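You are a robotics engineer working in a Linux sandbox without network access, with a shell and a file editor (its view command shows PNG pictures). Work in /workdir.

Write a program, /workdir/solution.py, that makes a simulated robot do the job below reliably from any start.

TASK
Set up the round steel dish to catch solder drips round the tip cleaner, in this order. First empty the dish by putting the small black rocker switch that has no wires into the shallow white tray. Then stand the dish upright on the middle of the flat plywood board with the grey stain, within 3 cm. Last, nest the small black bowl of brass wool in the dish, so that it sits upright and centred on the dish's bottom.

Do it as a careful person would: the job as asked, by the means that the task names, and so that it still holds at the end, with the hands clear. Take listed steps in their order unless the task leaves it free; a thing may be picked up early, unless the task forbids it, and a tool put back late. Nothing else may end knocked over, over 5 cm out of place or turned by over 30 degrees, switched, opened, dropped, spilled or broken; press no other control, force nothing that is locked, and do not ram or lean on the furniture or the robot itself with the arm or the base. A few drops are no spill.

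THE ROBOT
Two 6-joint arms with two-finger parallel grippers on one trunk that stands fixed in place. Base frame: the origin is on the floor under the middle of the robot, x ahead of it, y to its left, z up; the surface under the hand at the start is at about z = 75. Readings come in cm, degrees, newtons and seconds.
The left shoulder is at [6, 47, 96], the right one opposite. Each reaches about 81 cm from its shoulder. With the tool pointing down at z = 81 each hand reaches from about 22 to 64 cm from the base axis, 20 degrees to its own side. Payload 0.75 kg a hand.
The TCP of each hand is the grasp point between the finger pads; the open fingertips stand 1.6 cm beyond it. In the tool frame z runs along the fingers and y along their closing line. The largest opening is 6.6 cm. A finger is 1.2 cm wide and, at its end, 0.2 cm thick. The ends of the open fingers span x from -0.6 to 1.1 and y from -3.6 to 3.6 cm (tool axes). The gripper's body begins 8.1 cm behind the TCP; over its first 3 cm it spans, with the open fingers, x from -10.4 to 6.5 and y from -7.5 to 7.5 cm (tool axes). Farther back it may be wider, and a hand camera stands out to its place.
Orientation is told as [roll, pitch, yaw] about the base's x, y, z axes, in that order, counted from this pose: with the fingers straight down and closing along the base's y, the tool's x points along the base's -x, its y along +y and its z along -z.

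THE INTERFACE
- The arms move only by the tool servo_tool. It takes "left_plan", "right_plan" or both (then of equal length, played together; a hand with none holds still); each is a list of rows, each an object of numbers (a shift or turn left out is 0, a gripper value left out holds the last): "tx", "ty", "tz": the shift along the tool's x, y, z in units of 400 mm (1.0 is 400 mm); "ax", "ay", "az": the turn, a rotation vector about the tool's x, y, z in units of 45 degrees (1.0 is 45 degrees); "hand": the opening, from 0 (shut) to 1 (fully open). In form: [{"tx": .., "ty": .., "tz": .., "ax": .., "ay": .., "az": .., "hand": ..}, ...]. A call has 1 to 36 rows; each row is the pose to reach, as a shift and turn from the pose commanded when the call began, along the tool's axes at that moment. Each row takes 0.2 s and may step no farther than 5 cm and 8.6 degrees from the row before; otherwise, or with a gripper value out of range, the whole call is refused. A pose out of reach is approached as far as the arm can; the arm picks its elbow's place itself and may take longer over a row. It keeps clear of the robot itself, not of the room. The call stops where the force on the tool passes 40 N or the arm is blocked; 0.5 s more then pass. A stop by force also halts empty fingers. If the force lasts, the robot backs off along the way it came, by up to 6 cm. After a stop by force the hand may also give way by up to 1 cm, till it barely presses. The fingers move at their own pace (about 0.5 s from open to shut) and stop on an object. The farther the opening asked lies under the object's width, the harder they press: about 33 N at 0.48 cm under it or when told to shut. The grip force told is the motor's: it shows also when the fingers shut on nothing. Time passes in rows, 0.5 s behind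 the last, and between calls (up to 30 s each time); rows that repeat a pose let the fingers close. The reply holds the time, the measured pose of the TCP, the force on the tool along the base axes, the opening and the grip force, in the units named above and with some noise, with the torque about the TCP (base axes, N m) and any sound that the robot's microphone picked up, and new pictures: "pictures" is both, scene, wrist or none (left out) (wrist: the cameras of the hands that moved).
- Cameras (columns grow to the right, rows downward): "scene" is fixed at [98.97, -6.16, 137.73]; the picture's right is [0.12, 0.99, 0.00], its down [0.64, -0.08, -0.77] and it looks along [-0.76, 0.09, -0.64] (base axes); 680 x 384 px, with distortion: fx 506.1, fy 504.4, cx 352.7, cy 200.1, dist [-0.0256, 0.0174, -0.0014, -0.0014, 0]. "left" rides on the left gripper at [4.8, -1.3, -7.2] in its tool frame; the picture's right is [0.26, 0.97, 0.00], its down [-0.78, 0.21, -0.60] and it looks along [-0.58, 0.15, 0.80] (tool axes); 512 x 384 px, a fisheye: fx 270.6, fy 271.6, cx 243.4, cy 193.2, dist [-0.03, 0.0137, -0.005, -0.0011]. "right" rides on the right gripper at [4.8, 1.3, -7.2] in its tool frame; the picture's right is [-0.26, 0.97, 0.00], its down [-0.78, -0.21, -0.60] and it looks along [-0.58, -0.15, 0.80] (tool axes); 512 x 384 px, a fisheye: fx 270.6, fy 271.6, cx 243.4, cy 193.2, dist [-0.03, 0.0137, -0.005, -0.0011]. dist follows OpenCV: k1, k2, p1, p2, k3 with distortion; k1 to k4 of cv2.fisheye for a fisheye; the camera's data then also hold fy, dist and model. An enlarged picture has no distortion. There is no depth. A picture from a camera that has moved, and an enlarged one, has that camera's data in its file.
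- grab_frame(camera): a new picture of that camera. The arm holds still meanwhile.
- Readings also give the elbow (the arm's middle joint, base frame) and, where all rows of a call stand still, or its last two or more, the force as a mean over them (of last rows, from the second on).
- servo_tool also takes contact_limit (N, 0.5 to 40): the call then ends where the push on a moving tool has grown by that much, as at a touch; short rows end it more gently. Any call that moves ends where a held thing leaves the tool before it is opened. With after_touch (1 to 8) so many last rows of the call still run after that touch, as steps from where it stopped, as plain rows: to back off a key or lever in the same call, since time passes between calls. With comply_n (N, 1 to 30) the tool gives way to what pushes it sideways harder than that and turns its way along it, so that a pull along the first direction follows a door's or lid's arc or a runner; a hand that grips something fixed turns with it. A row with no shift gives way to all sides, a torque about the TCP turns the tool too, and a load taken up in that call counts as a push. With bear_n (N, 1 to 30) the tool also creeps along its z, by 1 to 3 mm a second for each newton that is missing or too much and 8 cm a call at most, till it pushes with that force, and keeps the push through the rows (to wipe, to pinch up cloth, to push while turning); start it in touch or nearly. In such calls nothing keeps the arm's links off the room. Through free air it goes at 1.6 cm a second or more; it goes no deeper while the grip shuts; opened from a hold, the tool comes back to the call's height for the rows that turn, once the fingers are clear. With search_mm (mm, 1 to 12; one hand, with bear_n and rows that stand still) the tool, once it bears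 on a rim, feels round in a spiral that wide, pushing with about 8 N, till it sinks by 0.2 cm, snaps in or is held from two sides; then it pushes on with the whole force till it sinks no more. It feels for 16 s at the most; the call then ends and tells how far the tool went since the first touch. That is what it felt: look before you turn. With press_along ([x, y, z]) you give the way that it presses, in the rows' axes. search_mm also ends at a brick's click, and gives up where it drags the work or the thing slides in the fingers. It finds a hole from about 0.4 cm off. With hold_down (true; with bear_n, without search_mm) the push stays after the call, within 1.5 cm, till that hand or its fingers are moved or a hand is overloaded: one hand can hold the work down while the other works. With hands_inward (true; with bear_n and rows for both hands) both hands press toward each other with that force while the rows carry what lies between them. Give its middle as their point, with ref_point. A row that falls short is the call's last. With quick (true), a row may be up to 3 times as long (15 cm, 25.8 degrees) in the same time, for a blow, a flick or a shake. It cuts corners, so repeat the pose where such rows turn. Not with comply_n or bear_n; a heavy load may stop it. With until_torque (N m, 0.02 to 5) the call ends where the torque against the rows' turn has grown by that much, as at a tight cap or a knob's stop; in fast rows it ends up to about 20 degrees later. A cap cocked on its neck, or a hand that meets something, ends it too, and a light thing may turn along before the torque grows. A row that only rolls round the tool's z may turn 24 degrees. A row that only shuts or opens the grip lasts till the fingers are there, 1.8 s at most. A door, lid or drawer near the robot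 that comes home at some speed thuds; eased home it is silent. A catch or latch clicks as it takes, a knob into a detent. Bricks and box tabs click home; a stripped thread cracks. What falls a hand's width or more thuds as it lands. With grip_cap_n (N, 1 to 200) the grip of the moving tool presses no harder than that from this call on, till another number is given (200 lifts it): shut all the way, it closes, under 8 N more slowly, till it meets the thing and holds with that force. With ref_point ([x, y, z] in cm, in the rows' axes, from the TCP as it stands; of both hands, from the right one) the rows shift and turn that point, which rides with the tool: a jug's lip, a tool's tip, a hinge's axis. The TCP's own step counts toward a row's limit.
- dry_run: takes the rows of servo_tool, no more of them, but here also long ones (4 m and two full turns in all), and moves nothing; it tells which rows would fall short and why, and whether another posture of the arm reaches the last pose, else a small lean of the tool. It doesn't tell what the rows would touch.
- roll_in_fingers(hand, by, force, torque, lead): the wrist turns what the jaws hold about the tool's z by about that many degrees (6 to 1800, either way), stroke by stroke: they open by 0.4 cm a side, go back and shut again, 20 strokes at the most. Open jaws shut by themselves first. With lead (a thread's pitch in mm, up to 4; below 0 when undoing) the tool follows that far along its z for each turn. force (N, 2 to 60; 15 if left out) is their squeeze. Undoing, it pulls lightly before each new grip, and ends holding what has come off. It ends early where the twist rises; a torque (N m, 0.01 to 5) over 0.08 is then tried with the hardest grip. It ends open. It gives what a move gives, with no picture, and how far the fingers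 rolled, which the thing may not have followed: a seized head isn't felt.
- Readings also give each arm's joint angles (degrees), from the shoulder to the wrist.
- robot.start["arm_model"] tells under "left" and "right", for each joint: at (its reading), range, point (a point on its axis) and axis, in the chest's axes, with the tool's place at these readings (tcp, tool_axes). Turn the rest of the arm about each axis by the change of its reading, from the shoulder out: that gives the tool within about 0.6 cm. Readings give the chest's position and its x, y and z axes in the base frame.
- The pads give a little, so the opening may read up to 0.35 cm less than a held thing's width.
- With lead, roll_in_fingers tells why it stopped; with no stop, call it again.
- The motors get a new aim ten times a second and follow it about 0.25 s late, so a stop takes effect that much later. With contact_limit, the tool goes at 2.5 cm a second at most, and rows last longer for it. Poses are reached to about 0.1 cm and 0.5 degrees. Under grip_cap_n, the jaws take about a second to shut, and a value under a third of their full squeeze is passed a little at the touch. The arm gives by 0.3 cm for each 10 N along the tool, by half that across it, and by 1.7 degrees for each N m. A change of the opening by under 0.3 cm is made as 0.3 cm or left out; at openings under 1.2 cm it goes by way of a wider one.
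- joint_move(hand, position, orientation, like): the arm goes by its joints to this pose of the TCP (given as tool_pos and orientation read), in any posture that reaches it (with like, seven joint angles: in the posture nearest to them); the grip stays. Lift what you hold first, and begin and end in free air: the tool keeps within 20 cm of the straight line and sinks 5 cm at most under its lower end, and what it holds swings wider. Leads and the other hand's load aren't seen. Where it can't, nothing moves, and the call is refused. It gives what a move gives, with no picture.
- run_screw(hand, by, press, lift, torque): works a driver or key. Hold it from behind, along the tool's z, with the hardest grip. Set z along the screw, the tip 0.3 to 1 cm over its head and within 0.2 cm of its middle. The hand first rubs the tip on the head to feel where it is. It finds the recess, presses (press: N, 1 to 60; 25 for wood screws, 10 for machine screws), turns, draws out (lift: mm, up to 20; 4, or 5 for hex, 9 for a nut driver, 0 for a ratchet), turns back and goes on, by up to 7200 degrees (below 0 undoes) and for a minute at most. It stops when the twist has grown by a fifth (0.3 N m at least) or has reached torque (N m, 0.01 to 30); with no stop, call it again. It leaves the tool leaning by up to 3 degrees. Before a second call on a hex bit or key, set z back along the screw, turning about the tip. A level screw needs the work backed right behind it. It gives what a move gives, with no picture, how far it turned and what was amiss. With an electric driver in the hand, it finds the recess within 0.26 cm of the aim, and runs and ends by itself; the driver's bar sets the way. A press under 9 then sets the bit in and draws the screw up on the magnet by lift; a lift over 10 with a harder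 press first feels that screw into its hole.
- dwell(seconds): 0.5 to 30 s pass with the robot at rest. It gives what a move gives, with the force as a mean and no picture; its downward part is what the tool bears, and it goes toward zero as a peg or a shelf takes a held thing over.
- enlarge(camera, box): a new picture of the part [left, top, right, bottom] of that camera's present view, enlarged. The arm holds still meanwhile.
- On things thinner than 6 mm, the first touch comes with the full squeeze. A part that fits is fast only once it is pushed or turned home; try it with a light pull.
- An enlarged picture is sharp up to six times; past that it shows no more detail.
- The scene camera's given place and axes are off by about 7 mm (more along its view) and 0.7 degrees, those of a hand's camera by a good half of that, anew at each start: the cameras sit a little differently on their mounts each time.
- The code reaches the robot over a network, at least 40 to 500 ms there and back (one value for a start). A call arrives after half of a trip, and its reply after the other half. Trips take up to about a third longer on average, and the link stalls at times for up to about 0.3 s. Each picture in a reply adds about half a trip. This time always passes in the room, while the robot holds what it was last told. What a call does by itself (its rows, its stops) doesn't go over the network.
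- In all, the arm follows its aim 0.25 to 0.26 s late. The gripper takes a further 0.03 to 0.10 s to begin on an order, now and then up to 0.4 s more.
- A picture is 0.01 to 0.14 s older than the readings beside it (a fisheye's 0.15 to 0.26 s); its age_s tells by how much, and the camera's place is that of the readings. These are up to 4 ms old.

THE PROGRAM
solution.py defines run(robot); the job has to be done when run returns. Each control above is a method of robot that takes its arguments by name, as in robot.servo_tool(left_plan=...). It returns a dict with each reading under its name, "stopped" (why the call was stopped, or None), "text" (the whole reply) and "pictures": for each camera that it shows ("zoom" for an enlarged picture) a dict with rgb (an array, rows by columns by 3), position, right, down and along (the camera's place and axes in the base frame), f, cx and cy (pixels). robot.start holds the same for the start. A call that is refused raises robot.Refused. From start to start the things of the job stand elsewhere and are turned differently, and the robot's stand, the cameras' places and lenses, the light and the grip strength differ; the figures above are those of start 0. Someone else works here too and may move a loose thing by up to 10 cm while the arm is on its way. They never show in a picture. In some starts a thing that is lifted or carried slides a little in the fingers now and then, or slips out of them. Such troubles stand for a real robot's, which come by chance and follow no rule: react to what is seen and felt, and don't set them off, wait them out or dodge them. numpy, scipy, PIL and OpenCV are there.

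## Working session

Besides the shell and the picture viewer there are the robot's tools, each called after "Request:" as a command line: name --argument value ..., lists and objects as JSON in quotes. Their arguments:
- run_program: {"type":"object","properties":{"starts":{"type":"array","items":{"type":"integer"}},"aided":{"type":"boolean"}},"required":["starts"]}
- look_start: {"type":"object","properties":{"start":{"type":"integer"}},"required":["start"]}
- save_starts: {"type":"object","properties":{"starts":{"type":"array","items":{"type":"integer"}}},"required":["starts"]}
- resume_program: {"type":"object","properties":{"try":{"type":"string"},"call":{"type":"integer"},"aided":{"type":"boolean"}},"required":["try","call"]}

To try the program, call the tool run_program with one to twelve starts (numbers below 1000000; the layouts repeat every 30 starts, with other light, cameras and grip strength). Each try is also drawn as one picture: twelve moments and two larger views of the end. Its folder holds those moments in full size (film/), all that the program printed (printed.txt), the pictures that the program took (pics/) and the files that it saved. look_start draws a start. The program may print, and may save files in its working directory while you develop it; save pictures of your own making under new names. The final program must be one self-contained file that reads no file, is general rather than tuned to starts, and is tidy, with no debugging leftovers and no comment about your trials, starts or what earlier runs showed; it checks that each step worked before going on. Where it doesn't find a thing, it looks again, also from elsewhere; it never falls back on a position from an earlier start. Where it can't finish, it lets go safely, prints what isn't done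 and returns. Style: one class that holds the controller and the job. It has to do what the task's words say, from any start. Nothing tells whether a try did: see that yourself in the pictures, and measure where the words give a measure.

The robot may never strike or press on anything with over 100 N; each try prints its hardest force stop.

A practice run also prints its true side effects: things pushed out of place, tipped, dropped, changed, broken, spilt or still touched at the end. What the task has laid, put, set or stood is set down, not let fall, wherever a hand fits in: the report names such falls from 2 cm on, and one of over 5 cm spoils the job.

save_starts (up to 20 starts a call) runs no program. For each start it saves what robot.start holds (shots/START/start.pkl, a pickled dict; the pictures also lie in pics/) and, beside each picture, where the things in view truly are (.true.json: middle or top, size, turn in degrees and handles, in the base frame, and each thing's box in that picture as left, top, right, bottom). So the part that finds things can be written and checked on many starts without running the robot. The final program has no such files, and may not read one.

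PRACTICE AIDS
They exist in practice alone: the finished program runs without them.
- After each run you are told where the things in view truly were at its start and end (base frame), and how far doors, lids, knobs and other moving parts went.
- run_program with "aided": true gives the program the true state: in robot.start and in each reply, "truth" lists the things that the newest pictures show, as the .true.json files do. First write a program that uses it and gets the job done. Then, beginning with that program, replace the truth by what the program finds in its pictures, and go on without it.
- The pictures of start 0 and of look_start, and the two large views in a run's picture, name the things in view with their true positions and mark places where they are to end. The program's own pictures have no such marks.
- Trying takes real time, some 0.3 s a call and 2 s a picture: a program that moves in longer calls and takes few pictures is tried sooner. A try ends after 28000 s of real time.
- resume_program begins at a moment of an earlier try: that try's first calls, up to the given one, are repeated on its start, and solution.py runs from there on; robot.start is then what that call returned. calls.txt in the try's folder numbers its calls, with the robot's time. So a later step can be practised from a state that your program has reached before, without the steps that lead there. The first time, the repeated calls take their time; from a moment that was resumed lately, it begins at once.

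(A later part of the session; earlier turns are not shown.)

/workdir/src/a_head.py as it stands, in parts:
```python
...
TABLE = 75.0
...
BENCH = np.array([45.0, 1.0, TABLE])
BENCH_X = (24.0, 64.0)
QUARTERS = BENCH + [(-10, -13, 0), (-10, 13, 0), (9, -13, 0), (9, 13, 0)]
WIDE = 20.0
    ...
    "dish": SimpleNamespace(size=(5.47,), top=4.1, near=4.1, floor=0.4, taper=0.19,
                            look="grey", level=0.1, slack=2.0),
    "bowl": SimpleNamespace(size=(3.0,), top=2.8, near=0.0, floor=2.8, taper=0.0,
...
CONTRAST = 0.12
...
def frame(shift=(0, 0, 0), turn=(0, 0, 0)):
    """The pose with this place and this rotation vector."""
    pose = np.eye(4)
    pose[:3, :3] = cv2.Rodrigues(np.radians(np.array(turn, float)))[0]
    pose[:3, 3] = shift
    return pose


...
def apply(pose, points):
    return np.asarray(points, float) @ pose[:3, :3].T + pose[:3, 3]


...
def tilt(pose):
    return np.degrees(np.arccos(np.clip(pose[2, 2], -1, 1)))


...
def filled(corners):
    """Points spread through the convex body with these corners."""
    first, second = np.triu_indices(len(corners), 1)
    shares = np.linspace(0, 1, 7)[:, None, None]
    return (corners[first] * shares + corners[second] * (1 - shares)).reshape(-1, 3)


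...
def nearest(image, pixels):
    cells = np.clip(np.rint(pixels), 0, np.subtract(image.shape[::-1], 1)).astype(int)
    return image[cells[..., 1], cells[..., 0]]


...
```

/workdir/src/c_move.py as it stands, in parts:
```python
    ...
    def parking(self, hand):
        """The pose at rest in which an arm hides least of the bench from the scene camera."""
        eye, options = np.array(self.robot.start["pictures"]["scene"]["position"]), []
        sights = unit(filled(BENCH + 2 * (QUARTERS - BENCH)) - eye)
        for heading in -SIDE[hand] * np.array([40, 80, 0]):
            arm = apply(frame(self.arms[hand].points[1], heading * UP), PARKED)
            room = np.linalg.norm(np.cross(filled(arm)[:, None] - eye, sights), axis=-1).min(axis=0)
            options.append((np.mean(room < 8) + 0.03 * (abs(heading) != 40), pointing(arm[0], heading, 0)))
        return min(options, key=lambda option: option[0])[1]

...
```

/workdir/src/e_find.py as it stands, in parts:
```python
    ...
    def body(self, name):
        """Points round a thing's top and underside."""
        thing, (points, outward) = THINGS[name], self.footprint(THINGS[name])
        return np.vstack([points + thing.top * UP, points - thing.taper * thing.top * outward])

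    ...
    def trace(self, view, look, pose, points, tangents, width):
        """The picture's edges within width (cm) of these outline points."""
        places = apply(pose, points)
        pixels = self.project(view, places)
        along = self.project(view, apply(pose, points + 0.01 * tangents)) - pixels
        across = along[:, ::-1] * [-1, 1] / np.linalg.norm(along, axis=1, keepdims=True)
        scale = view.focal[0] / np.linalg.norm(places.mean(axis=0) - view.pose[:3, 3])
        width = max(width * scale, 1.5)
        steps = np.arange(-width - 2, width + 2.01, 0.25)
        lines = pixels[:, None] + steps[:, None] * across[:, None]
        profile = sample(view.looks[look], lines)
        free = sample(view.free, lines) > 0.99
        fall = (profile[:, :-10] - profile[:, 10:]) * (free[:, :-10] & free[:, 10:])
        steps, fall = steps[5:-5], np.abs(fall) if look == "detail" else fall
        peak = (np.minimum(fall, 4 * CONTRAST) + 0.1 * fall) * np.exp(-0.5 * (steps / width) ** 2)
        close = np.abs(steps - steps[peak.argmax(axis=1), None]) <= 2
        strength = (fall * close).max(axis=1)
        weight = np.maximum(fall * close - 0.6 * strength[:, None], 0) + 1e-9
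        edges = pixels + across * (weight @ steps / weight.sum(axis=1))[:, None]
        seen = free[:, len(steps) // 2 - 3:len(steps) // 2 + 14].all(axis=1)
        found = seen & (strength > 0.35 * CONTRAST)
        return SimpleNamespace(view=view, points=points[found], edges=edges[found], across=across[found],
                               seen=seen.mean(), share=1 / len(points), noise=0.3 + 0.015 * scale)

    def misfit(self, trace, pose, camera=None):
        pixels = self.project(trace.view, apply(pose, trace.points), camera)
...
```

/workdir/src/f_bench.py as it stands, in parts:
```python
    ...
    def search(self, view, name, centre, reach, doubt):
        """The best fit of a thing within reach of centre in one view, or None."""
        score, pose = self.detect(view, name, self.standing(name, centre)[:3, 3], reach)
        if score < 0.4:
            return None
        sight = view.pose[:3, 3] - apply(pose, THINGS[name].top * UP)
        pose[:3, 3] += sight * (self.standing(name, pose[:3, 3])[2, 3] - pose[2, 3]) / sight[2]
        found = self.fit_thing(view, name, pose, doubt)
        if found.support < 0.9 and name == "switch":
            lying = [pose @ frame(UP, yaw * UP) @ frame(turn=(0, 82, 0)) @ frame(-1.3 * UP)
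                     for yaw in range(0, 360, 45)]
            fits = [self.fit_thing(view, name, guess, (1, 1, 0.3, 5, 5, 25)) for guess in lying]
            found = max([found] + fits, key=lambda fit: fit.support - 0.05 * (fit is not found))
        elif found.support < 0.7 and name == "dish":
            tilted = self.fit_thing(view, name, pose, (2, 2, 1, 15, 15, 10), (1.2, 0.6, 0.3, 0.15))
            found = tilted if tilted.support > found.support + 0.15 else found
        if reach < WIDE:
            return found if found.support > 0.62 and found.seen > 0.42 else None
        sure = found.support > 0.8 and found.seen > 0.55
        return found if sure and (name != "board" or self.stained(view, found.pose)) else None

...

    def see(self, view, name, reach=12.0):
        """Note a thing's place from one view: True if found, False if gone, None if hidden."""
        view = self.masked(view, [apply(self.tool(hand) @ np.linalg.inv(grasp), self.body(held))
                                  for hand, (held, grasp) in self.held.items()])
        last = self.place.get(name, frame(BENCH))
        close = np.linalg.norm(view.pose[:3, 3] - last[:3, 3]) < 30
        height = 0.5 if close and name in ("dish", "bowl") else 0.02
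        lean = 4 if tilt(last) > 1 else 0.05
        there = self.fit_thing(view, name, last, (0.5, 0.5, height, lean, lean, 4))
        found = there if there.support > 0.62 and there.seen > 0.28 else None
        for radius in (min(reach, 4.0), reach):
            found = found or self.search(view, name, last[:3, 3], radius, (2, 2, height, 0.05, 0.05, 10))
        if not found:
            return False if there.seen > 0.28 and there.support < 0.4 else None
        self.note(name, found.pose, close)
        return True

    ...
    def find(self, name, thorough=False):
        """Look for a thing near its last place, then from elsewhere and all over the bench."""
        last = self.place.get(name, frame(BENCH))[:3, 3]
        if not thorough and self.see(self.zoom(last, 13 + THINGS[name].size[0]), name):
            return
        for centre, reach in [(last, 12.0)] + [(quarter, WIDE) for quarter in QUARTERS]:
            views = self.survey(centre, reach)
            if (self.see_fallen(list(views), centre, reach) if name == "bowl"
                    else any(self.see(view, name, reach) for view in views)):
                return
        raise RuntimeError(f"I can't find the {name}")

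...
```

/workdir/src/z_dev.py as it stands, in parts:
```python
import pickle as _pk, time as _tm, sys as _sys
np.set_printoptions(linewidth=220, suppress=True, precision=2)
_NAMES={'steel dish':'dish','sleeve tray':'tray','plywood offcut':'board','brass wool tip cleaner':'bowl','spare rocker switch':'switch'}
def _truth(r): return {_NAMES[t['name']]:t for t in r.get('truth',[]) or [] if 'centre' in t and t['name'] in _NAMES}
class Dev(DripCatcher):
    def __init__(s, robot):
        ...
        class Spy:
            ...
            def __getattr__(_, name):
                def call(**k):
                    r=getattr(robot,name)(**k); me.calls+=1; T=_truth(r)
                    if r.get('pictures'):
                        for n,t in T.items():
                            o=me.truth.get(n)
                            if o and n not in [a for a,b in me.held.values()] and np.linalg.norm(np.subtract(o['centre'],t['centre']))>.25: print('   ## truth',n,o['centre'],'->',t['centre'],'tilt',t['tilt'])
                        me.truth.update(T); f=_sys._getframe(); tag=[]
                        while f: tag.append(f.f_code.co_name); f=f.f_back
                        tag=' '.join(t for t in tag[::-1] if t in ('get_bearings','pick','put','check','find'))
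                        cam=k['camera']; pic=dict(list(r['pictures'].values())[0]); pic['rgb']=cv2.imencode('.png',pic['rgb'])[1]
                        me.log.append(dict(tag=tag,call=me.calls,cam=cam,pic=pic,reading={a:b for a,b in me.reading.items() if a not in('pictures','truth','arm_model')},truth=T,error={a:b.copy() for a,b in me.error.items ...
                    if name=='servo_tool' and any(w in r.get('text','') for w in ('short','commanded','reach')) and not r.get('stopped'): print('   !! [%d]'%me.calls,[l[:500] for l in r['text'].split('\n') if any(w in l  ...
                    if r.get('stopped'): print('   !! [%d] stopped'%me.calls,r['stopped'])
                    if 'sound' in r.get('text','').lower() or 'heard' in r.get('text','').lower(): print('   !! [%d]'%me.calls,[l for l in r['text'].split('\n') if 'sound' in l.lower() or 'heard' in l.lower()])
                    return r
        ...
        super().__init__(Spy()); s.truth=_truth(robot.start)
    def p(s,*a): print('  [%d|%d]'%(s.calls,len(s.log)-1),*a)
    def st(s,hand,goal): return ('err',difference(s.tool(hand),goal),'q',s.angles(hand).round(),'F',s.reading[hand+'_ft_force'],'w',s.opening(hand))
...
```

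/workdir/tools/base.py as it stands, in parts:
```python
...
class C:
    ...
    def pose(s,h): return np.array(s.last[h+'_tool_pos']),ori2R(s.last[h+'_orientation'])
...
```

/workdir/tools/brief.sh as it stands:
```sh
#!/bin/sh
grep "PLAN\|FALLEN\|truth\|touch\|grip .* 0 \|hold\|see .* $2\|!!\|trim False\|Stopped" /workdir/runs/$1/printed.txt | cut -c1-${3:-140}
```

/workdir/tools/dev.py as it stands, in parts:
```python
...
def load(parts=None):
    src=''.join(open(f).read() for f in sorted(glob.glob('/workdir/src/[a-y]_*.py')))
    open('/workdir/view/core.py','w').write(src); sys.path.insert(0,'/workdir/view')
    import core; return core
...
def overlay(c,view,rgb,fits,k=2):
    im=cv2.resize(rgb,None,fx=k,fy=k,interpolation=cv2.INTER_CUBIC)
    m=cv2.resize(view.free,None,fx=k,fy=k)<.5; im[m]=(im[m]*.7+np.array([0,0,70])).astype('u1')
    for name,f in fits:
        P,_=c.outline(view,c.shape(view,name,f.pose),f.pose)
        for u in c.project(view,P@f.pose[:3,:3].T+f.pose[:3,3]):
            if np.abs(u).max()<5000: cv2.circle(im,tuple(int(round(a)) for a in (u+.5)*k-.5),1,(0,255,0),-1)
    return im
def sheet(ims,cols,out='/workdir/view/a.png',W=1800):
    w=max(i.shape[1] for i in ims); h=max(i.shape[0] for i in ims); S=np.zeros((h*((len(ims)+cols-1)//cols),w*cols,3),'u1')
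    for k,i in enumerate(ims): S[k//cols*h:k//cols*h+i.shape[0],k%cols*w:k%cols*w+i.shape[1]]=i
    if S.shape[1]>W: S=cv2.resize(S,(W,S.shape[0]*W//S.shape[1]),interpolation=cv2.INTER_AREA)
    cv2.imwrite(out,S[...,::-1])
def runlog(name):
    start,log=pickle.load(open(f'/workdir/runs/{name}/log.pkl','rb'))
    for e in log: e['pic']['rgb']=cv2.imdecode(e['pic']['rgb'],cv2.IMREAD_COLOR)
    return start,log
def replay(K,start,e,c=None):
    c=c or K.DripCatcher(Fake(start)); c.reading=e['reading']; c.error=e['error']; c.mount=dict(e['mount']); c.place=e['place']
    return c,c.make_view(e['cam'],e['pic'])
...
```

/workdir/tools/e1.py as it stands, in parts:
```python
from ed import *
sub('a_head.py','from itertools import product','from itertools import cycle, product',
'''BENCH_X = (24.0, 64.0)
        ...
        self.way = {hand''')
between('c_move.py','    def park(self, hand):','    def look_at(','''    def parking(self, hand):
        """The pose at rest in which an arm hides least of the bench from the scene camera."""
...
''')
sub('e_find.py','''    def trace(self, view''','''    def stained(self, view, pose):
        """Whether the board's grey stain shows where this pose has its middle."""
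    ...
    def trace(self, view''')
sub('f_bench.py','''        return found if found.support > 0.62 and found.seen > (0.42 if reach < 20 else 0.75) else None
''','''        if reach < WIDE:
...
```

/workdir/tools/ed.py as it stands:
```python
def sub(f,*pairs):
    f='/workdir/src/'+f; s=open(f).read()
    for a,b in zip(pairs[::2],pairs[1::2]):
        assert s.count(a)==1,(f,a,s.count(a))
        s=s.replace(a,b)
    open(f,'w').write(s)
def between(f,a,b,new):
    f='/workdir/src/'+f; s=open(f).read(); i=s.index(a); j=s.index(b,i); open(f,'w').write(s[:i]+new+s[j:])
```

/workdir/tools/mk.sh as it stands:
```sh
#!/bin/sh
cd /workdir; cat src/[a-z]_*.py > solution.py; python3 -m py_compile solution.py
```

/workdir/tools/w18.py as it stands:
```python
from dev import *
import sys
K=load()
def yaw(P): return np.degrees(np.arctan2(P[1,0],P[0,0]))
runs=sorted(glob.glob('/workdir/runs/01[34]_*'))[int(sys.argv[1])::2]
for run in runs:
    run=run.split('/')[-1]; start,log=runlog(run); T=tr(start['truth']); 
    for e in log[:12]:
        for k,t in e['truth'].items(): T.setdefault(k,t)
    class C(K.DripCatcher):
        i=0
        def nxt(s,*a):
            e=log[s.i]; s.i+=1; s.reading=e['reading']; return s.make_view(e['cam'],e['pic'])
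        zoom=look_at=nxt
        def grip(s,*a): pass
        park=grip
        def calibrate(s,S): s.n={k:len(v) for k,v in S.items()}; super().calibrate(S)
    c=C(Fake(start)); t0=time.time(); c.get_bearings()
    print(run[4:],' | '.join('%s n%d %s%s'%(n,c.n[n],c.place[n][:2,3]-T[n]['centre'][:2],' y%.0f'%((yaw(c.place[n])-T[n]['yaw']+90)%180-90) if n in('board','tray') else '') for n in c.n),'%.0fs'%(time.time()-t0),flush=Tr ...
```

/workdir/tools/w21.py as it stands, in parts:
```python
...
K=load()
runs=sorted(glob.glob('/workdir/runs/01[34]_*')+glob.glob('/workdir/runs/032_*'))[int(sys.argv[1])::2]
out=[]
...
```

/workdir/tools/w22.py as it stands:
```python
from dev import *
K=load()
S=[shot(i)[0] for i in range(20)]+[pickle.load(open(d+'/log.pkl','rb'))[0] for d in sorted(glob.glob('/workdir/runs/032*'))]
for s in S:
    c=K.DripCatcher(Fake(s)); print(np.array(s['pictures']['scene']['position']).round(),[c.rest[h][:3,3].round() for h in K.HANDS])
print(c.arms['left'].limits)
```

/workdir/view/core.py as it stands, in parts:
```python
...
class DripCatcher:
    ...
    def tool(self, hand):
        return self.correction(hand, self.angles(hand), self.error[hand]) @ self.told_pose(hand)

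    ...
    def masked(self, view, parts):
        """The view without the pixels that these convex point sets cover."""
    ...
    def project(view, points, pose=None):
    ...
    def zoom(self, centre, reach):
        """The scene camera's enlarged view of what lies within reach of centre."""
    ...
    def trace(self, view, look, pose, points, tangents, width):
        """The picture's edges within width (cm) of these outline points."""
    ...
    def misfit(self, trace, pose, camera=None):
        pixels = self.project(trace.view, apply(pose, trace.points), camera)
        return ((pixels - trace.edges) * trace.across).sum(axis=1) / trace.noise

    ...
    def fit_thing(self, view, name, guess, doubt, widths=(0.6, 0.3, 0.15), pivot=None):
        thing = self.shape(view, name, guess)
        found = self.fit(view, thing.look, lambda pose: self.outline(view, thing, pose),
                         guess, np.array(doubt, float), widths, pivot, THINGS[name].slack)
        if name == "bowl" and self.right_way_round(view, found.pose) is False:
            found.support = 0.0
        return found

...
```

```bash
cd /workdir/tools && grep "scene dish" ../runs/033_start41/printed.txt | cut -c1-150 | head -8; cat > w23.py <<'E'
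from dev import *
K=load(); ims=[]
for a in sys.argv[1:]:
    run,i=a.split(':'); start,log=runlog(run); e=log[int(i)]; c,v=replay(K,start,e); P=c.place['dish']
    f=c.fit_thing(v,'dish',P,(.5,.5,.02,.05,.05,4)); g=c.fit_thing(v,'dish',P,(2,2,1,15,15,10),(1.2,.6,.3,.15))
    print(a,P[:3,3],f.support,f.seen,f.pose[:3,3],'|',g.support,g.pose[:3,3],'misfit px',(c.misfit(f.trace,f.pose)*f.trace.noise)[::3].round(1),'noise',f.trace.noise)
    u=c.project(v,P[:3,3]+2*K.UP); r=int(8*v.focal[0]/np.linalg.norm(v.pose[:3,3]-P[:3,3])); x,y=max(int(u[0])-r,0),max(int(u[1])-r,0); k=4
    L=np.clip((v.looks['grey']+.1)/.8*255,0,255).astype('u1')
    for im in (overlay(c,v,e['pic']['rgb'],[('dish',f)],k),overlay(c,v,np.dstack([L]*3),[('dish',f)],k),overlay(c,v,e['pic']['rgb'],[('dish',g)],k)):
        ims.append(cv2.resize(im[k*y:k*(y+2*r),k*x:k*(x+2*r)],(560,560)))
sheet(ims,3)
E
python3 w23.py 033_start43:45 033_start41:108
```

```text
  [65|22] see scene dish True 0.72/1.00 [52.52  0.65 75.07] tilt 0  off [-0.48  0.65  0.12] true tilt 0
  [99|32] see scene dish True 0.75/0.56 [ 32.78 -11.05  76.91] tilt 0  off [-0.12  0.35  0.16] true tilt 0
  [111|36] see scene dish True 0.51/1.00 0.51/1.00 0.72/1.00 [ 33.45 -10.66  77.77] tilt 1  off [0.51 0.75 1.02] true tilt 0
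  [136|45] see scene dish True 0.65/1.00 [ 33.37 -10.64  77.77] tilt 0  off [0.47 0.76 1.02] true tilt 0
  [149|48] see scene dish True 0.64/1.00 [ 33.37 -10.64  77.77] tilt 0  off [0.47 0.76 1.02] true tilt 0
  [152|50] see scene dish None 0.57/0.75 0.61/0.75 0.61/0.75 0.61/0.75 0.61/0.75
  [175|58] see scene dish True 0.49/1.00 0.51/1.00 0.69/1.00 [ 33.49 -10.63  77.82] tilt 1  off [0.55 0.78 1.07] true tilt 0
  [188|61] see scene dish True 0.65/1.00 [ 33.4  -10.62  77.82] tilt 0  off [0.5  0.78 1.07] true tilt 0
033_start43:45 [38.6  -7.02 76.8 ] 0.5416666666666666 1.0 [38.86 -6.88 76.8 ] | 1.0 [39.51 -6.41 77.9 ] misfit px [-0.7 -0.5 -0.5 -0.3 -0.1 -0.1  0.1 -0.  -0.1 -0.1 -0.3 -0.4 -0.8 -1.2 -1.4 -1.3 -1.3 -1.2 -1.5 -1.8 -1.5 -1.6 -1.4 -1.3] noise 0.4873967982962587
033_start41:108 [ 32.65 -11.1   76.89] 0.4861111111111111 1.0 [ 32.78 -11.04  76.89] | 0.736111111111111 [ 33.42 -10.72  77.67] misfit px [-0.2 -0.1 -0.1  2.   1.4  1.3  0.4 -0.4 -0.8 -1.  -1.2 -1.2  1.1 -1.4 -0.2 -0.2 -0.2 -0.3 -0.2] noise 0.4857450077434061
```

View /workdir/view/a.png

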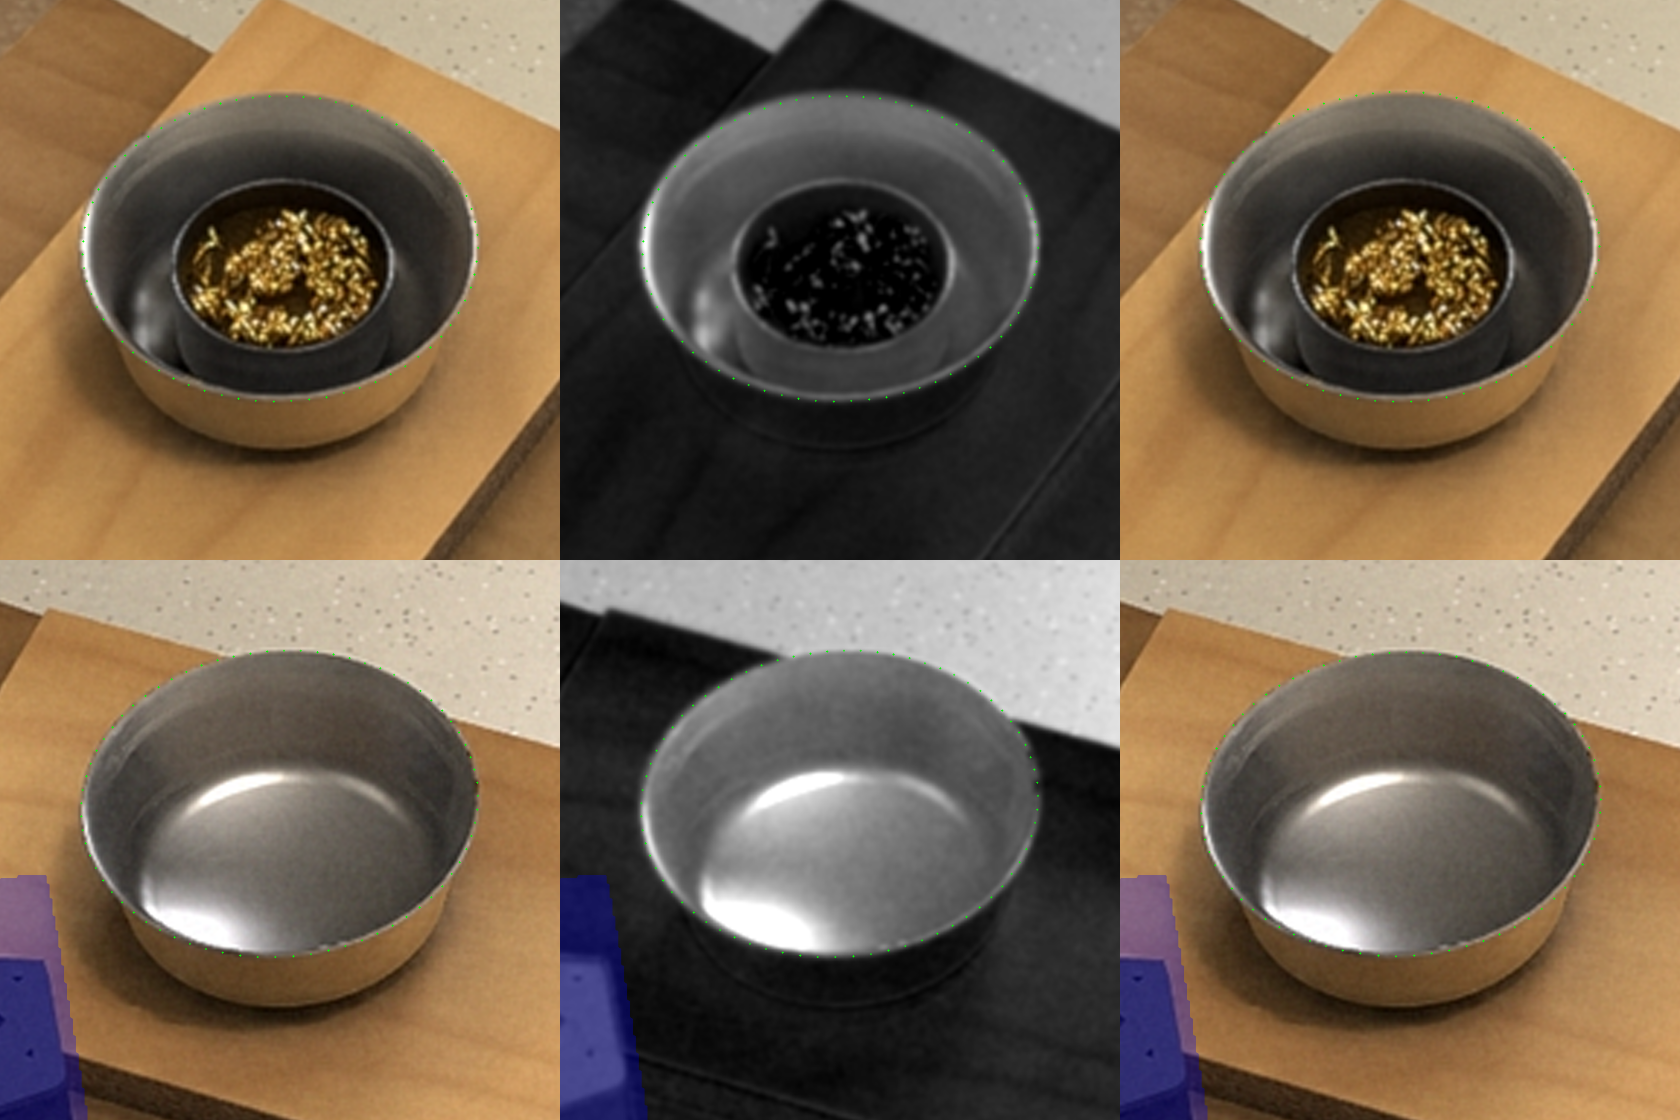

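```bash
cd /workdir/tools && cat > e2.py <<'E'
from ed import *
sub('e_find.py','''        found = seen & (strength > 0.35 * CONTRAST)
''','''        found = seen & (strength > 0.35 * CONTRAST)
        if look == "grey":
            backdrop = nearest(view.looks[look], pixels + (0.5 * scale + 2) * across)
            found = seen = seen & (backdrop < 2 * CONTRAST) if False else seen
''') if False else None
sub('e_find.py','''        found = seen & (strength > 0.35 * CONTRAST)
''','''        found = seen & (strength > 0.35 * CONTRAST)
        if look == "grey":  # a missing edge tells nothing against the pale floor
            seen &= found | (nearest(view.looks[look], pixels + scale * across) < 2 * CONTRAST)
''')
sub('a_head.py','look="grey", level=0.1, slack=2.0','look="grey", level=0.1, slack=4.0')
sub('f_bench.py','found = tilted if tilted.support > found.support + 0.15 else found','found = tilted if tilt(tilted.pose) > 6 and tilted.support > found.support + 0.15 else found')
E
python3 e2.py; cat > w24.py <<'E'
from dev import *
K=load()
runs=sorted(glob.glob('/workdir/runs/01[34]_*')+glob.glob('/workdir/runs/03[23]_*'))[int(sys.argv[1])::2]
out=[]
for run in runs:
    run=run.split('/')[-1]; start,log=runlog(run)
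    for i,e in enumerate(log):
        if i<11 or 'dish' not in e['truth'] or 'dish' not in e['place']: continue
        if e['cam']!='scene' and i%3: continue
        if any(n=='dish' for n,g in e['held'].values()): continue
        c,v=replay(K,start,e); c.held=e['held']
        v=c.masked(v,[K.apply(c.tool(h)@np.linalg.inv(g),c.body(n)) for h,(n,g) in c.held.items()])
        for name in ('dish','tray'):
            if name not in e['truth'] or name not in c.place: continue
            P=c.place[name]
            if np.linalg.norm(P[:2,3]-e['truth'][name]['centre'][:2])>1.3: continue
            close=np.linalg.norm(v.pose[:3,3]-P[:3,3])<30
            f=c.fit_thing(v,name,P,(.5,.5,.5 if close and name=='dish' else .02,.05,.05,4))
            g=c.fit_thing(v,name,K.frame([2.5,1.5,0])@P,(.5,.5,.5 if close and name=='dish' else .02,.05,.05,4))
            if f.seen>.28: out.append((run,i,name,'scene' if e['cam']=='scene' else 'close' if close else 'far',f.support,f.seen,g.support if np.linalg.norm((g.pose-f.pose)[:3,3])>1 else 0,g.seen))
pickle.dump(out,open('/workdir/view/w24_%s.pkl'%sys.argv[1],'wb'))
E
(OMP_NUM_THREADS=1 python3 w24.py 0 & OMP_NUM_THREADS=1 python3 w24.py 1; wait); cat > w25.py <<'E'
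import pickle,numpy as np
o=sum([pickle.load(open('/workdir/view/w24_%d.pkl'%i,'rb')) for i in (0,1)],[])
for name in('dish','tray'):
  for cam in('scene','far','close'):
    r=[x for x in o if x[2:4]==(name,cam)]
    if r: print(name,cam,len(r),'support',np.percentile([x[4] for x in r],[0,2,10,50]).round(2),'wrong',np.percentile([x[6] for x in r if x[7]>.28],[50,90,98,100]).round(2),[(x[0],x[1],round(x[4],2),round(x[5],2)) for x in r if x[4]<.72][:8])
E
python3 w25.py
```

```text
dish scene 435 support [0.69 0.79 0.94 1.  ] wrong [0.14 0.29 0.48 0.58] [('032_start36', 51, np.float64(0.69), np.float64(0.29))]
dish far 4 support [0.97 0.97 0.97 0.99] wrong [0.34 0.6  0.65 0.67] []
dish close 115 support [0.28 0.83 0.98 1.  ] wrong [0.16 0.28 0.38 0.73] [('033_start43', 78, np.float64(0.28), np.float64(0.93))]
tray scene 409 support [0.4  0.71 0.94 1.  ] wrong [0.39 0.58 0.88 1.  ] [('014_start10', 32, np.float64(0.71), np.float64(0.29)), ('014_start10', 39, np.float64(0.71), np.float64(0.29)), ('014_start18', 11, np.float64(0.4), np.float64(0.86)), ('014_start18', 18, np.float64(0.58), np.float64(0.8)), ('014_start18', 23, np.float64(0.71), np.float64(0.29)), ('032_start38', 12, np.float64(0.67), np.float64(0.29)), ('033_start43', 46, np.float64(0.71), np.float64(0.29)), ('033_start43', 52, np.float64(0.71), np.float64(0.29))]
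tray far 15 support [0.85 0.87 0.96 1.  ] wrong [0.46 0.58 0.75 0.8 ] []
tray close 17 support [0.47 0.48 0.62 1.  ] wrong [0.32 0.5  0.63 0.69] [('033_start43', 21, np.float64(0.5), np.float64(1.0)), ('014_start11', 24, np.float64(0.7), np.float64(0.48)), ('014_start13', 27, np.float64(0.71), np.float64(0.29)), ('014_start9', 21, np.float64(0.47), np.float64(0.98))]
```

```bash
cd /workdir && grep "|78\]\|\[57|21\]" runs/033_start43/printed.txt | cut -c1-170; cd tools; cat > w26.py <<'E'
from dev import *
K=load(); ims=[]
for a in sys.argv[1:]:
    run,i,name=a.split(':'); start,log=runlog(run); e=log[int(i)]; c,v=replay(K,start,e); P=c.place[name]
    f=c.fit_thing(v,name,P,(.5,.5,.5 if name=='dish' else .02,.05,.05,4)); print(a,P[:3,3],f.pose[:3,3],f.support,e['truth'][name]['centre'])
    ims.append(overlay(c,v,e['pic']['rgb'],[(name,f)],2))
sheet(ims,2)
E
python3 w26.py 033_start43:78:dish 033_start43:21:tray
```

```text
  [57|21] see left tray None 0.50/1.00 0.50/1.00 0.50/1.00
  [57|21] see left switch True 0.68/1.00 [40.38 18.05 75.41] tilt 0  off [-0.12 -0.55  0.06] true tilt 0
  [57|21] DONE switch [-0.14 -0.33  0.41]
  [183|78] see right board True 1.00/0.62 [38.84 -6.93 74.98] tilt 0  off [ 0.04 -0.03 -0.02] true tilt 0
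  [183|78] see right dish True 0.13/0.93 1.00/0.99 [38.59 -6.98 76.84] tilt 0  off [-0.01  0.02  0.09] true tilt 0
  [183|78] see right bowl True 0.99/1.00 [38.68 -6.86 77.3 ] tilt 0  off [-0.02  0.04  0.1 ] true tilt 0
  [183|78] DONE bowl [0.09 0.12 0.45]
033_start43:78:dish [39.53 -6.38 77.94] [38.93 -6.49 77.72] 0.2835820895522388 [38.6, -7.0, 78.8]
033_start43:21:tray [40.52 18.38 75.  ] [40.65 17.95 75.01] 0.5 [40.6, 18.3, 75.8]
```

View /workdir/view/a.png

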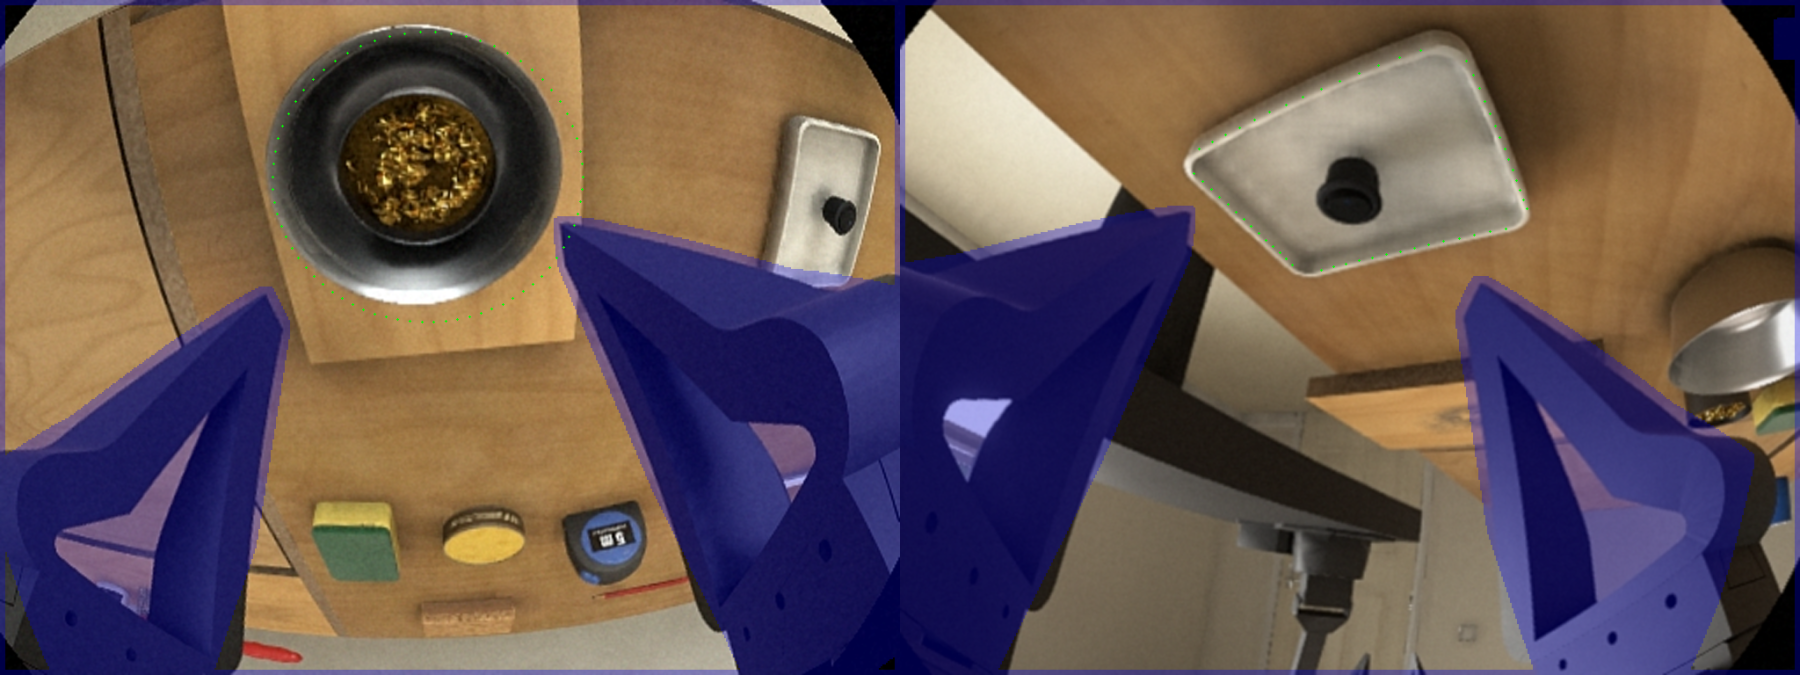

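```bash
cd /workdir/tools && cat > e3.py <<'E'
from ed import *
sub('a_head.py','QUARTERS = BENCH + [(-10, -13, 0), (-10, 13, 0), (9, -13, 0), (9, 13, 0)]','QUARTERS = np.array([(x, y, TABLE) for x in (31, 52) for y in (20, -15)])')
sub('c_move.py','filled(BENCH + 2 * (QUARTERS - BENCH))','filled(BENCH + 1.5 * (QUARTERS - BENCH))')
sub('f_bench.py','def see(self, view, name, reach=12.0):','def see(self, view, name, reach=12.0, centre=None):',
'''        for radius in (min(reach, 4.0), reach):
            found = found or self.search(view, name, last[:3, 3], radius, (2, 2, height, 0.05, 0.05, 10))
''','''        for area in ((last[:3, 3], 4.0), (last[:3, 3] if centre is None else centre, reach)):
            found = found or self.search(view, name, *area, (2, 2, height, 0.05, 0.05, 10))
''','any(self.see(view, name, reach) for view in views)','any(self.see(view, name, reach, centre) for view in views)')
sub('z_dev.py','''    def p(s,*a)''','''    def zoom(s,*a):
        v=super().zoom(*a)
        if _os.path.exists('/workdir/blind'): v.free=v.free*0
        return v
    def p(s,*a)''')
E
python3 e3.py; sh mk.sh; sed -i "s#glob.glob('/workdir/runs/01\[34\]_\*')#glob.glob('/workdir/runs/01[34]_*')+glob.glob('/workdir/runs/03[23]_*')#" w18.py; sed -i "s/^        park=grip/        park=grip\n        def find(s,name): print('   missing',name)/" w18.py; (OMP_NUM_THREADS=1 python3 w18.py 0 > ../view/o0 & OMP_NUM_THREADS=1 python3 w18.py 1 > ../view/o1; wait; cat ../view/o0 ../view/o1); python3 w22.py | awk '{print $5,$6,$7,$8,$9,$10,$11,$12}' | sort | uniq -c
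```

```text
start2 board n6 [0.1  0.17] y0 | tray n5 [-0.02  0.22] y0 | dish n11 [0.01 0.27] | bowl n8 [0.23 0.18] 7s
start4 board n7 [-0.  -0.2] y0 | tray n7 [-0.02 -0.24] y-0 | dish n11 [-0.07 -0.32] | bowl n10 [ 0.01 -0.35] 9s
start6 board n5 [ 0.12 -0.16] y0 | tray n6 [ 0.22 -0.23] y-0 | dish n11 [ 0.17 -0.29] | bowl n9 [ 0.15 -0.32] 6s
start10 board n7 [0.43 0.14] y1 | tray n3 [0.33 0.16] y-0 | dish n9 [0.29 0.37] | bowl n10 [0.46 0.28] 6s
start12 board n8 [0.37 0.01] y1 | tray n4 [ 0.27 -0.01] y1 | dish n10 [0.23 0.12] | bowl n10 [0.37 0.1 ] 7s
start14 board n6 [ 0.5 -0.1] y0 | tray n4 [ 0.49 -0.03] y-0 | dish n11 [ 0.41 -0.15] | bowl n8 [ 0.43 -0.16] 7s
start16 board n8 [ 0.22 -0.39] y-0 | tray n6 [ 0.27 -0.4 ] y-0 | dish n11 [ 0.14 -0.46] | bowl n10 [ 0.15 -0.51] 6s
start18 board n6 [0.36 0.42] y1 | tray n3 [0.   0.33] y1 | dish n11 [0.1  0.66] | bowl n8 [0.49 0.6 ] 7s
start8 board n6 [0.02 0.11] y0 | tray n5 [-0.12  0.17] y0 | dish n10 [-0.08  0.16] | bowl n11 [0.03 0.11] 9s
   missing board
start30 tray n5 [-0.34  0.05] y0 | dish n11 [-0.38  0.18] | bowl n9 [-0.17  0.24] 10s
start32 board n6 [0.04 0.11] y0 | tray n4 [0.03 0.1 ] y0 | dish n11 [-0.03  0.1 ] | bowl n8 [0.12 0.07] 6s
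start34 board n7 [-0.05 -0.1 ] y1 | tray n7 [-0.2  -0.12] y-0 | dish n11 [-0.16 -0.1 ] | bowl n11 [-0.03 -0.12] 6s
start36 board n6 [ 0.06 -0.11] y-0 | tray n4 [ 0.18 -0.17] y-0 | dish n11 [ 0.08 -0.24] | bowl n9 [ 0.02 -0.22] 5s
start38 board n6 [-0.    0.02] y0 | tray n6 [-0.09  0.07] y-0 | dish n10 [-0.08  0.03] | bowl n11 [ 0.01 -0.03] 6s
start30 tray n4 [-0.41  0.18] y0 | dish n10 [-0.35  0.33] | bowl n8 [-0.08  0.3 ] | board n4 [-0.1  0.1] y1 6s
start41 board n7 [-0.33  0.22] y1 | tray n6 [-0.78  0.32] y0 | dish n10 [-0.6  0.5] | bowl n6 [-0.16  0.39] 9s
start43 board n6 [ 0.13 -0.05] y-0 | tray n4 [-0.08  0.08] y1 | dish n11 [-0.01  0.15] | bowl n10 [0.19 0.09] 7s
start3 board n6 [-0.52 -0.12] y0 | tray n5 [-0.46 -0.2 ] y-0 | dish n10 [-0.55 -0.18] | bowl n11 [-0.53 -0.17] 6s
start5 board n6 [-0.65  0.08] y0 | tray n6 [-0.77  0.11] y0 | dish n11 [-0.76  0.16] | bowl n9 [-0.57  0.16] 8s
start7 board n6 [0.17 0.1 ] y-0 | tray n6 [0.04 0.05] y0 | dish n10 [0.04 0.08] | bowl n10 [0.18 0.11] 8s
start11 board n8 [-0.36  0.25] y2 | tray n6 [-0.89  0.42] y1 | dish n10 [-0.63  0.69] | bowl n6 [-0.14  0.48] 6s
start13 board n6 [0.18 0.11] y-0 | tray n4 [0.21 0.18] y1 | dish n11 [0.11 0.2 ] | bowl n10 [0.25 0.19] 6s
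start15 board n5 [-0.22  0.24] y1 | tray n7 [-0.51  0.3 ] y1 | dish n10 [-0.45  0.51] | bowl n9 [-0.12  0.49] 5s
start17 board n5 [0.42 0.26] y0 | tray n5 [0.54 0.01] y-0 | dish n10 [0.4  0.15] | bowl n9 [0.4  0.22] 6s
start19 board n4 [-0.36  0.23] y-0 | tray n5 [-0.47  0.27] y-0 | dish n11 [-0.49  0.28] | bowl n9 [-0.39  0.3 ] 6s
start9 board n7 [-0.1   0.35] y0 | tray n5 [-0.44  0.45] y1 | dish n11 [-0.28  0.62] | bowl n8 [0.07 0.54] 6s
start31 board n7 [ 0.21 -0.2 ] y0 | tray n5 [ 0.1 -0.2] y0 | dish n11 [ 0.08 -0.19] | bowl n8 [ 0.2  -0.18] 6s
start33 board n6 [-0.54 -0.23] y-0 | tray n4 [-0.29 -0.28] y-1 | dish n10 [-0.47 -0.41] | bowl n11 [-0.54 -0.4 ] 5s
start35 board n7 [-0.65  0.1 ] y0 | dish n11 [-0.74  0.19] | tray n5 [-0.7  0.2] y0 | bowl n8 [-0.56  0.15] 6s
start37 board n5 [0.12 0.  ] y0 | tray n5 [-0.06  0.04] y0 | dish n10 [0.01 0.07] | bowl n9 [0.16 0.05] 7s
start39 board n7 [-0.23  0.3 ] y0 | tray n5 [-0.7   0.39] y1 | dish n11 [-0.54  0.6 ] | bowl n8 [-0.1   0.56] 7s
start40 board n8 [0.43 0.17] y1 | tray n2 [ 0.27 -0.15] y0 | dish n9 [0.25 0.32] | bowl n10 [0.45 0.29] 8s
start42 board n8 [0.3  0.05] y1 | tray n5 [0.19 0.1 ] y1 | dish n10 [0.15 0.16] | bowl n11 [0.3  0.14] 8s
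start44 board n6 [ 0.44 -0.05] y0 | tray n5 [ 0.53 -0.02] y-1 | dish n11 [ 0.31 -0.1 ] | bowl n9 [ 0.35 -0.13] 6s
      1 -104. -174.]      
      1 174. 125. 174.]]     
      3 26., 30., 102.]), array([ 26., -30., 102.])] 
      1 [array([ 11., 21., 102.]), array([ 26., -30., 102.])]
      1 [array([ 26., 30., 102.]), array([ 11., -21., 102.])]
     25 [array([ 26., 30., 102.]), array([ 26., -30., 102.])]
```

```bash
cd /workdir && touch blind && sed -i "s/^    def p(s,\*a): print('  \[%d|%d\]'%(s.calls,len(s.log)-1),\*a)/    def p(s,*a): print('  [%d|%d]'%(s.calls,len(s.log)-1),*a,file=_OUT)/" src/z_dev.py && python3 - <<'E'
f='/workdir/src/z_dev.py'; s=open(f).read()
s=s.replace("np.set_printoptions(linewidth=220, suppress=True, precision=2)","np.set_printoptions(linewidth=220, suppress=True, precision=2)\n_OUT=open('dev.txt','w',buffering=1)")
s=s.replace("'tilt',t['tilt'])","'tilt',t['tilt'],file=_OUT)")
open(f,'w').write(s)
E
grep -n "_OUT" src/z_dev.py | cut -c1-120; sed -i 's#printed.txt#dev.txt#' tools/brief.sh; sh tools/mk.sh
```

```text
5:_OUT=open('dev.txt','w',buffering=1)
19:                            if o and n not in [a for a,b in me.held.values()] and np.linalg.norm(np.subtract(o['centr
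35:    def p(s,*a): print('  [%d|%d]'%(s.calls,len(s.log)-1),*a,file=_OUT)
```

Request:
run_program --starts '[40,30,48]' --aided true

```text
start 40: the program ran to its end; ended at 331 s after 162 calls; force stops 0; side effects: none; picture: runs/034_start40/film.png
truly, at the start (base frame, cm): spare rocker switch middle [53.0, 10.0, 76.5], turned -90.0 degrees; sleeve tray top [29.8, 27.3, 75.4], turned 91.0 degrees; steel dish middle [53.0, 10.0, 77.0], turned -90.0 degrees; plywood offcut middle [32.7, -5.8, 75.9], turned -73.0 degrees; brass wool tip cleaner middle [48.7, -3.1, 76.4], turned 168.0 degrees; sleeve tray middle [29.8, 27.3, 75.8], turned 91.0 degrees; spare switch rocker middle [53.0, 10.0, 77.6], turned to -8.0 degrees (shut -8.0, open 8.0); wooden stick middle [31.0, 41.0, 75.2], turned -76.0 degrees; tape measure middle [66.0, 13.0, 78.3], turned -80.0 degrees; pliers handle middle [36.8, 54.0, 75.5], turned to 41.0 degrees (shut 0.0, open 44.0)
truly, at the end (base frame, cm): spare rocker switch middle [29.6, 27.1, 76.5], turned -55.0 degrees; sleeve tray top [29.8, 27.3, 75.4], turned 91.0 degrees; steel dish middle [32.6, -6.3, 78.8], turned -112.0 degrees; plywood offcut middle [32.7, -5.8, 75.9], turned -73.0 degrees; brass wool tip cleaner middle [32.6, -6.2, 78.6], turned 173.0 degrees; spare switch rocker middle [29.6, 27.1, 77.6], turned to -8.0 degrees (shut -8.0, open 8.0); sleeve tray middle [29.8, 27.3, 75.8], turned 91.0 degrees; wooden stick middle [31.0, 41.0, 75.2], turned -76.0 degrees; pliers handle middle [36.8, 54.0, 75.5], turned to 41.0 degrees (shut 0.0, open 44.0); hinged desk lid middle [45.0, -48.0, 72.9], turned to -0.0 degrees (shut 0.0, open 80.0); flat-nose pliers middle [37.4, 60.1, 75.6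], turned -90.0 degrees; soldering iron rest middle [55.0, 47.9, 77.7], turned -86.0 degrees
truly, parts that move: spare switch rocker turns from -8 (shut) to 8 (open) degrees: -8 at the start, -8 to -8 on the way, -8 at the end; pliers handle turns from 0 (shut) to 44 (open) degrees: 41 at the start, 41 to 41 on the way, 41 at the end; wired switch rocker turns from -8 (shut) to 8 (open) degrees: -8 at the start, -8 to -8 on the way, -8 at the end; hinged desk lid turns from 0 (shut) to 80 (open) degrees: -0 at the start, -0 to -0 on the way, -0 at the end; lid stay tube turns from -5 (shut) to 60 (open) degrees: -0.1 at the start, -0.1 to -0.1 on the way, -0.1 at the end
switch to tray: done
dish to board: done
bowl to dish: done
TRUE dish-board 0.51 bowl-dish 0.10 switch-tray 0.28 tilts [0, 0, 0] calls 162 pics 62

start 30: the program ran to its end; ended at 364 s after 198 calls; force stops 0; side effects: none; picture: runs/034_start30/film.png
truly, at the start (base frame, cm): spare rocker switch middle [53.0, 5.0, 76.5], turned -90.0 degrees; sleeve tray top [34.6, 21.7, 75.4], turned -86.0 degrees; steel dish middle [53.0, 5.0, 77.0], turned -90.0 degrees; plywood offcut middle [30.8, -11.1, 75.9], turned -89.0 degrees; brass wool tip cleaner middle [53.5, -13.8, 76.4], turned -64.0 degrees; sleeve tray middle [34.6, 21.7, 75.8], turned -86.0 degrees; wooden stick middle [31.0, 36.0, 75.2], turned -76.0 degrees; spare switch rocker middle [53.0, 5.0, 77.6], turned to -8.0 degrees (shut -8.0, open 8.0); pliers handle middle [36.8, 49.0, 75.5], turned to 41.0 degrees (shut 0.0, open 44.0); soldering iron rest middle [55.0, 43.0, 77.7], turned -86.0 degrees; sponge middle [66.0, -14.0, 76.6]; wax tin middle [66.0, -3.0, 76.0], turned -90.0 degrees; tape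 measure middle [66.0, 8.0, 78.3], turned -80.0 degrees; light bar middle [65.5, 34.5, 75.5], turned -90.0 degrees; flat-nose pliers middle [37.4, 55.1, 75.6], turned -90.0 degrees
truly, at the end (base frame, cm): spare rocker switch middle [34.1, 21.4, 76.5], turned -78.0 degrees; sleeve tray top [34.6, 21.7, 75.4], turned -86.0 degrees; steel dish middle [30.8, -11.5, 78.8], turned -116.0 degrees; plywood offcut middle [30.8, -11.1, 75.9], turned -89.0 degrees; brass wool tip cleaner middle [31.0, -11.3, 78.6], turned -63.0 degrees; spare switch rocker middle [34.2, 21.4, 77.6], turned to -8.0 degrees (shut -8.0, open 8.0); sleeve tray middle [34.6, 21.7, 75.8], turned -86.0 degrees; wooden stick middle [31.0, 36.0, 75.2], turned -76.0 degrees; hinged desk lid middle [45.0, -53.0, 72.9], turned to -0.0 degrees (shut 0.0, open 80.0)
truly, parts that move: spare switch rocker turns from -8 (shut) to 8 (open) degrees: -8 at the start, -8 to -8 on the way, -8 at the end; pliers handle turns from 0 (shut) to 44 (open) degrees: 41 at the start, 41 to 41 on the way, 41 at the end; hinged desk lid turns from 0 (shut) to 80 (open) degrees: -0 at the start, -0 to -0 on the way, -0 at the end; wired switch rocker turns from -8 (shut) to 8 (open) degrees: -8 at the start, -8 to -8 on the way, -8 at the end
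switch to tray: done
dish to board: done
bowl to dish: done
TRUE dish-board 0.40 bowl-dish 0.28 switch-tray 0.58 tilts [0, 0, 0] calls 198 pics 69

start 48: the program ran to its end; ended at 335 s after 171 calls; force stops 0; side effects: none; picture: runs/034_start48/film.png
truly, at the start (base frame, cm): spare rocker switch middle [53.0, 5.0, 76.5], turned -90.0 degrees; sleeve tray top [30.0, 15.4, 75.4], turned 119.0 degrees; steel dish middle [53.0, 5.0, 77.0], turned -90.0 degrees; plywood offcut middle [35.3, -9.9, 75.9], turned -76.0 degrees; brass wool tip cleaner middle [55.4, -16.2, 76.4], turned -102.0 degrees; sleeve tray middle [30.0, 15.4, 75.8], turned 119.0 degrees; spare switch rocker middle [53.0, 5.0, 77.6], turned to -8.0 degrees (shut -8.0, open 8.0); wooden stick middle [31.0, 36.0, 75.2], turned -76.0 degrees; tape measure middle [66.0, 8.0, 78.3], turned -80.0 degrees; soldering iron rest middle [55.0, 43.0, 77.7], turned -86.0 degrees; pliers handle middle [36.8, 49.0, 75.5], turned to 41.0 degrees (shut 0.0, open 44.0); light bar middle [65.5, 34.5, 75.5], turned -90.0 degrees; sponge middle [66.0, -14.0, 76.6]; wax tin middle [66.0, -3.0, 76.0], turned -90.0 degrees
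truly, at the end (base frame, cm): spare rocker switch middle [29.3, 15.3, 76.5], turned -79.0 degrees; sleeve tray top [29.8, 15.4, 75.4], turned 119.0 degrees; steel dish middle [35.0, -10.0, 78.8], turned -110.0 degrees; plywood offcut middle [35.3, -9.9, 75.9], turned -76.0 degrees; brass wool tip cleaner middle [35.1, -10.0, 78.6], turned -82.0 degrees; wooden stick middle [31.0, 36.0, 75.2], turned -76.0 degrees; spare switch rocker middle [29.3, 15.3, 77.6], turned to -8.0 degrees (shut -8.0, open 8.0); sleeve tray middle [29.8, 15.4, 75.8], turned 119.0 degrees; pliers handle middle [36.8, 49.0, 75.5], turned to 41.0 degrees (shut 0.0, open 44.0); flat-nose pliers middle [37.4, 55.1, 75.6], turned -90.0 degrees; soldering iron rest middle [55.0, 43.0, 77.7], turned -86.0 degrees; wired rocker switch middle [24.8, 62.8, 75.9], turned -36.0 degrees; hinged desk lid middle [45.0, -53.0, 72.9], turned to -0.0 degrees (shut 0.0, open 80.0)
truly, parts that move: spare switch rocker turns from -8 (shut) to 8 (open) degrees: -8 at the start, -8 to -8 on the way, -8 at the end; pliers handle turns from 0 (shut) to 44 (open) degrees: 41 at the start, 41 to 41 on the way, 41 at the end; wired switch rocker turns from -8 (shut) to 8 (open) degrees: -8 at the start, -8 to -8 on the way, -8 at the end; hinged desk lid turns from 0 (shut) to 80 (open) degrees: -0 at the start, -0 to -0 on the way, -0 at the end; lid stay tube turns from -5 (shut) to 60 (open) degrees: -0.1 at the start, -0.1 to -0.1 on the way, -0.1 at the end
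switch to tray: done
dish to board: done
bowl to dish: done
TRUE dish-board 0.32 bowl-dish 0.10 switch-tray 0.51 tilts [0, 0, 0] calls 171 pics 62
```

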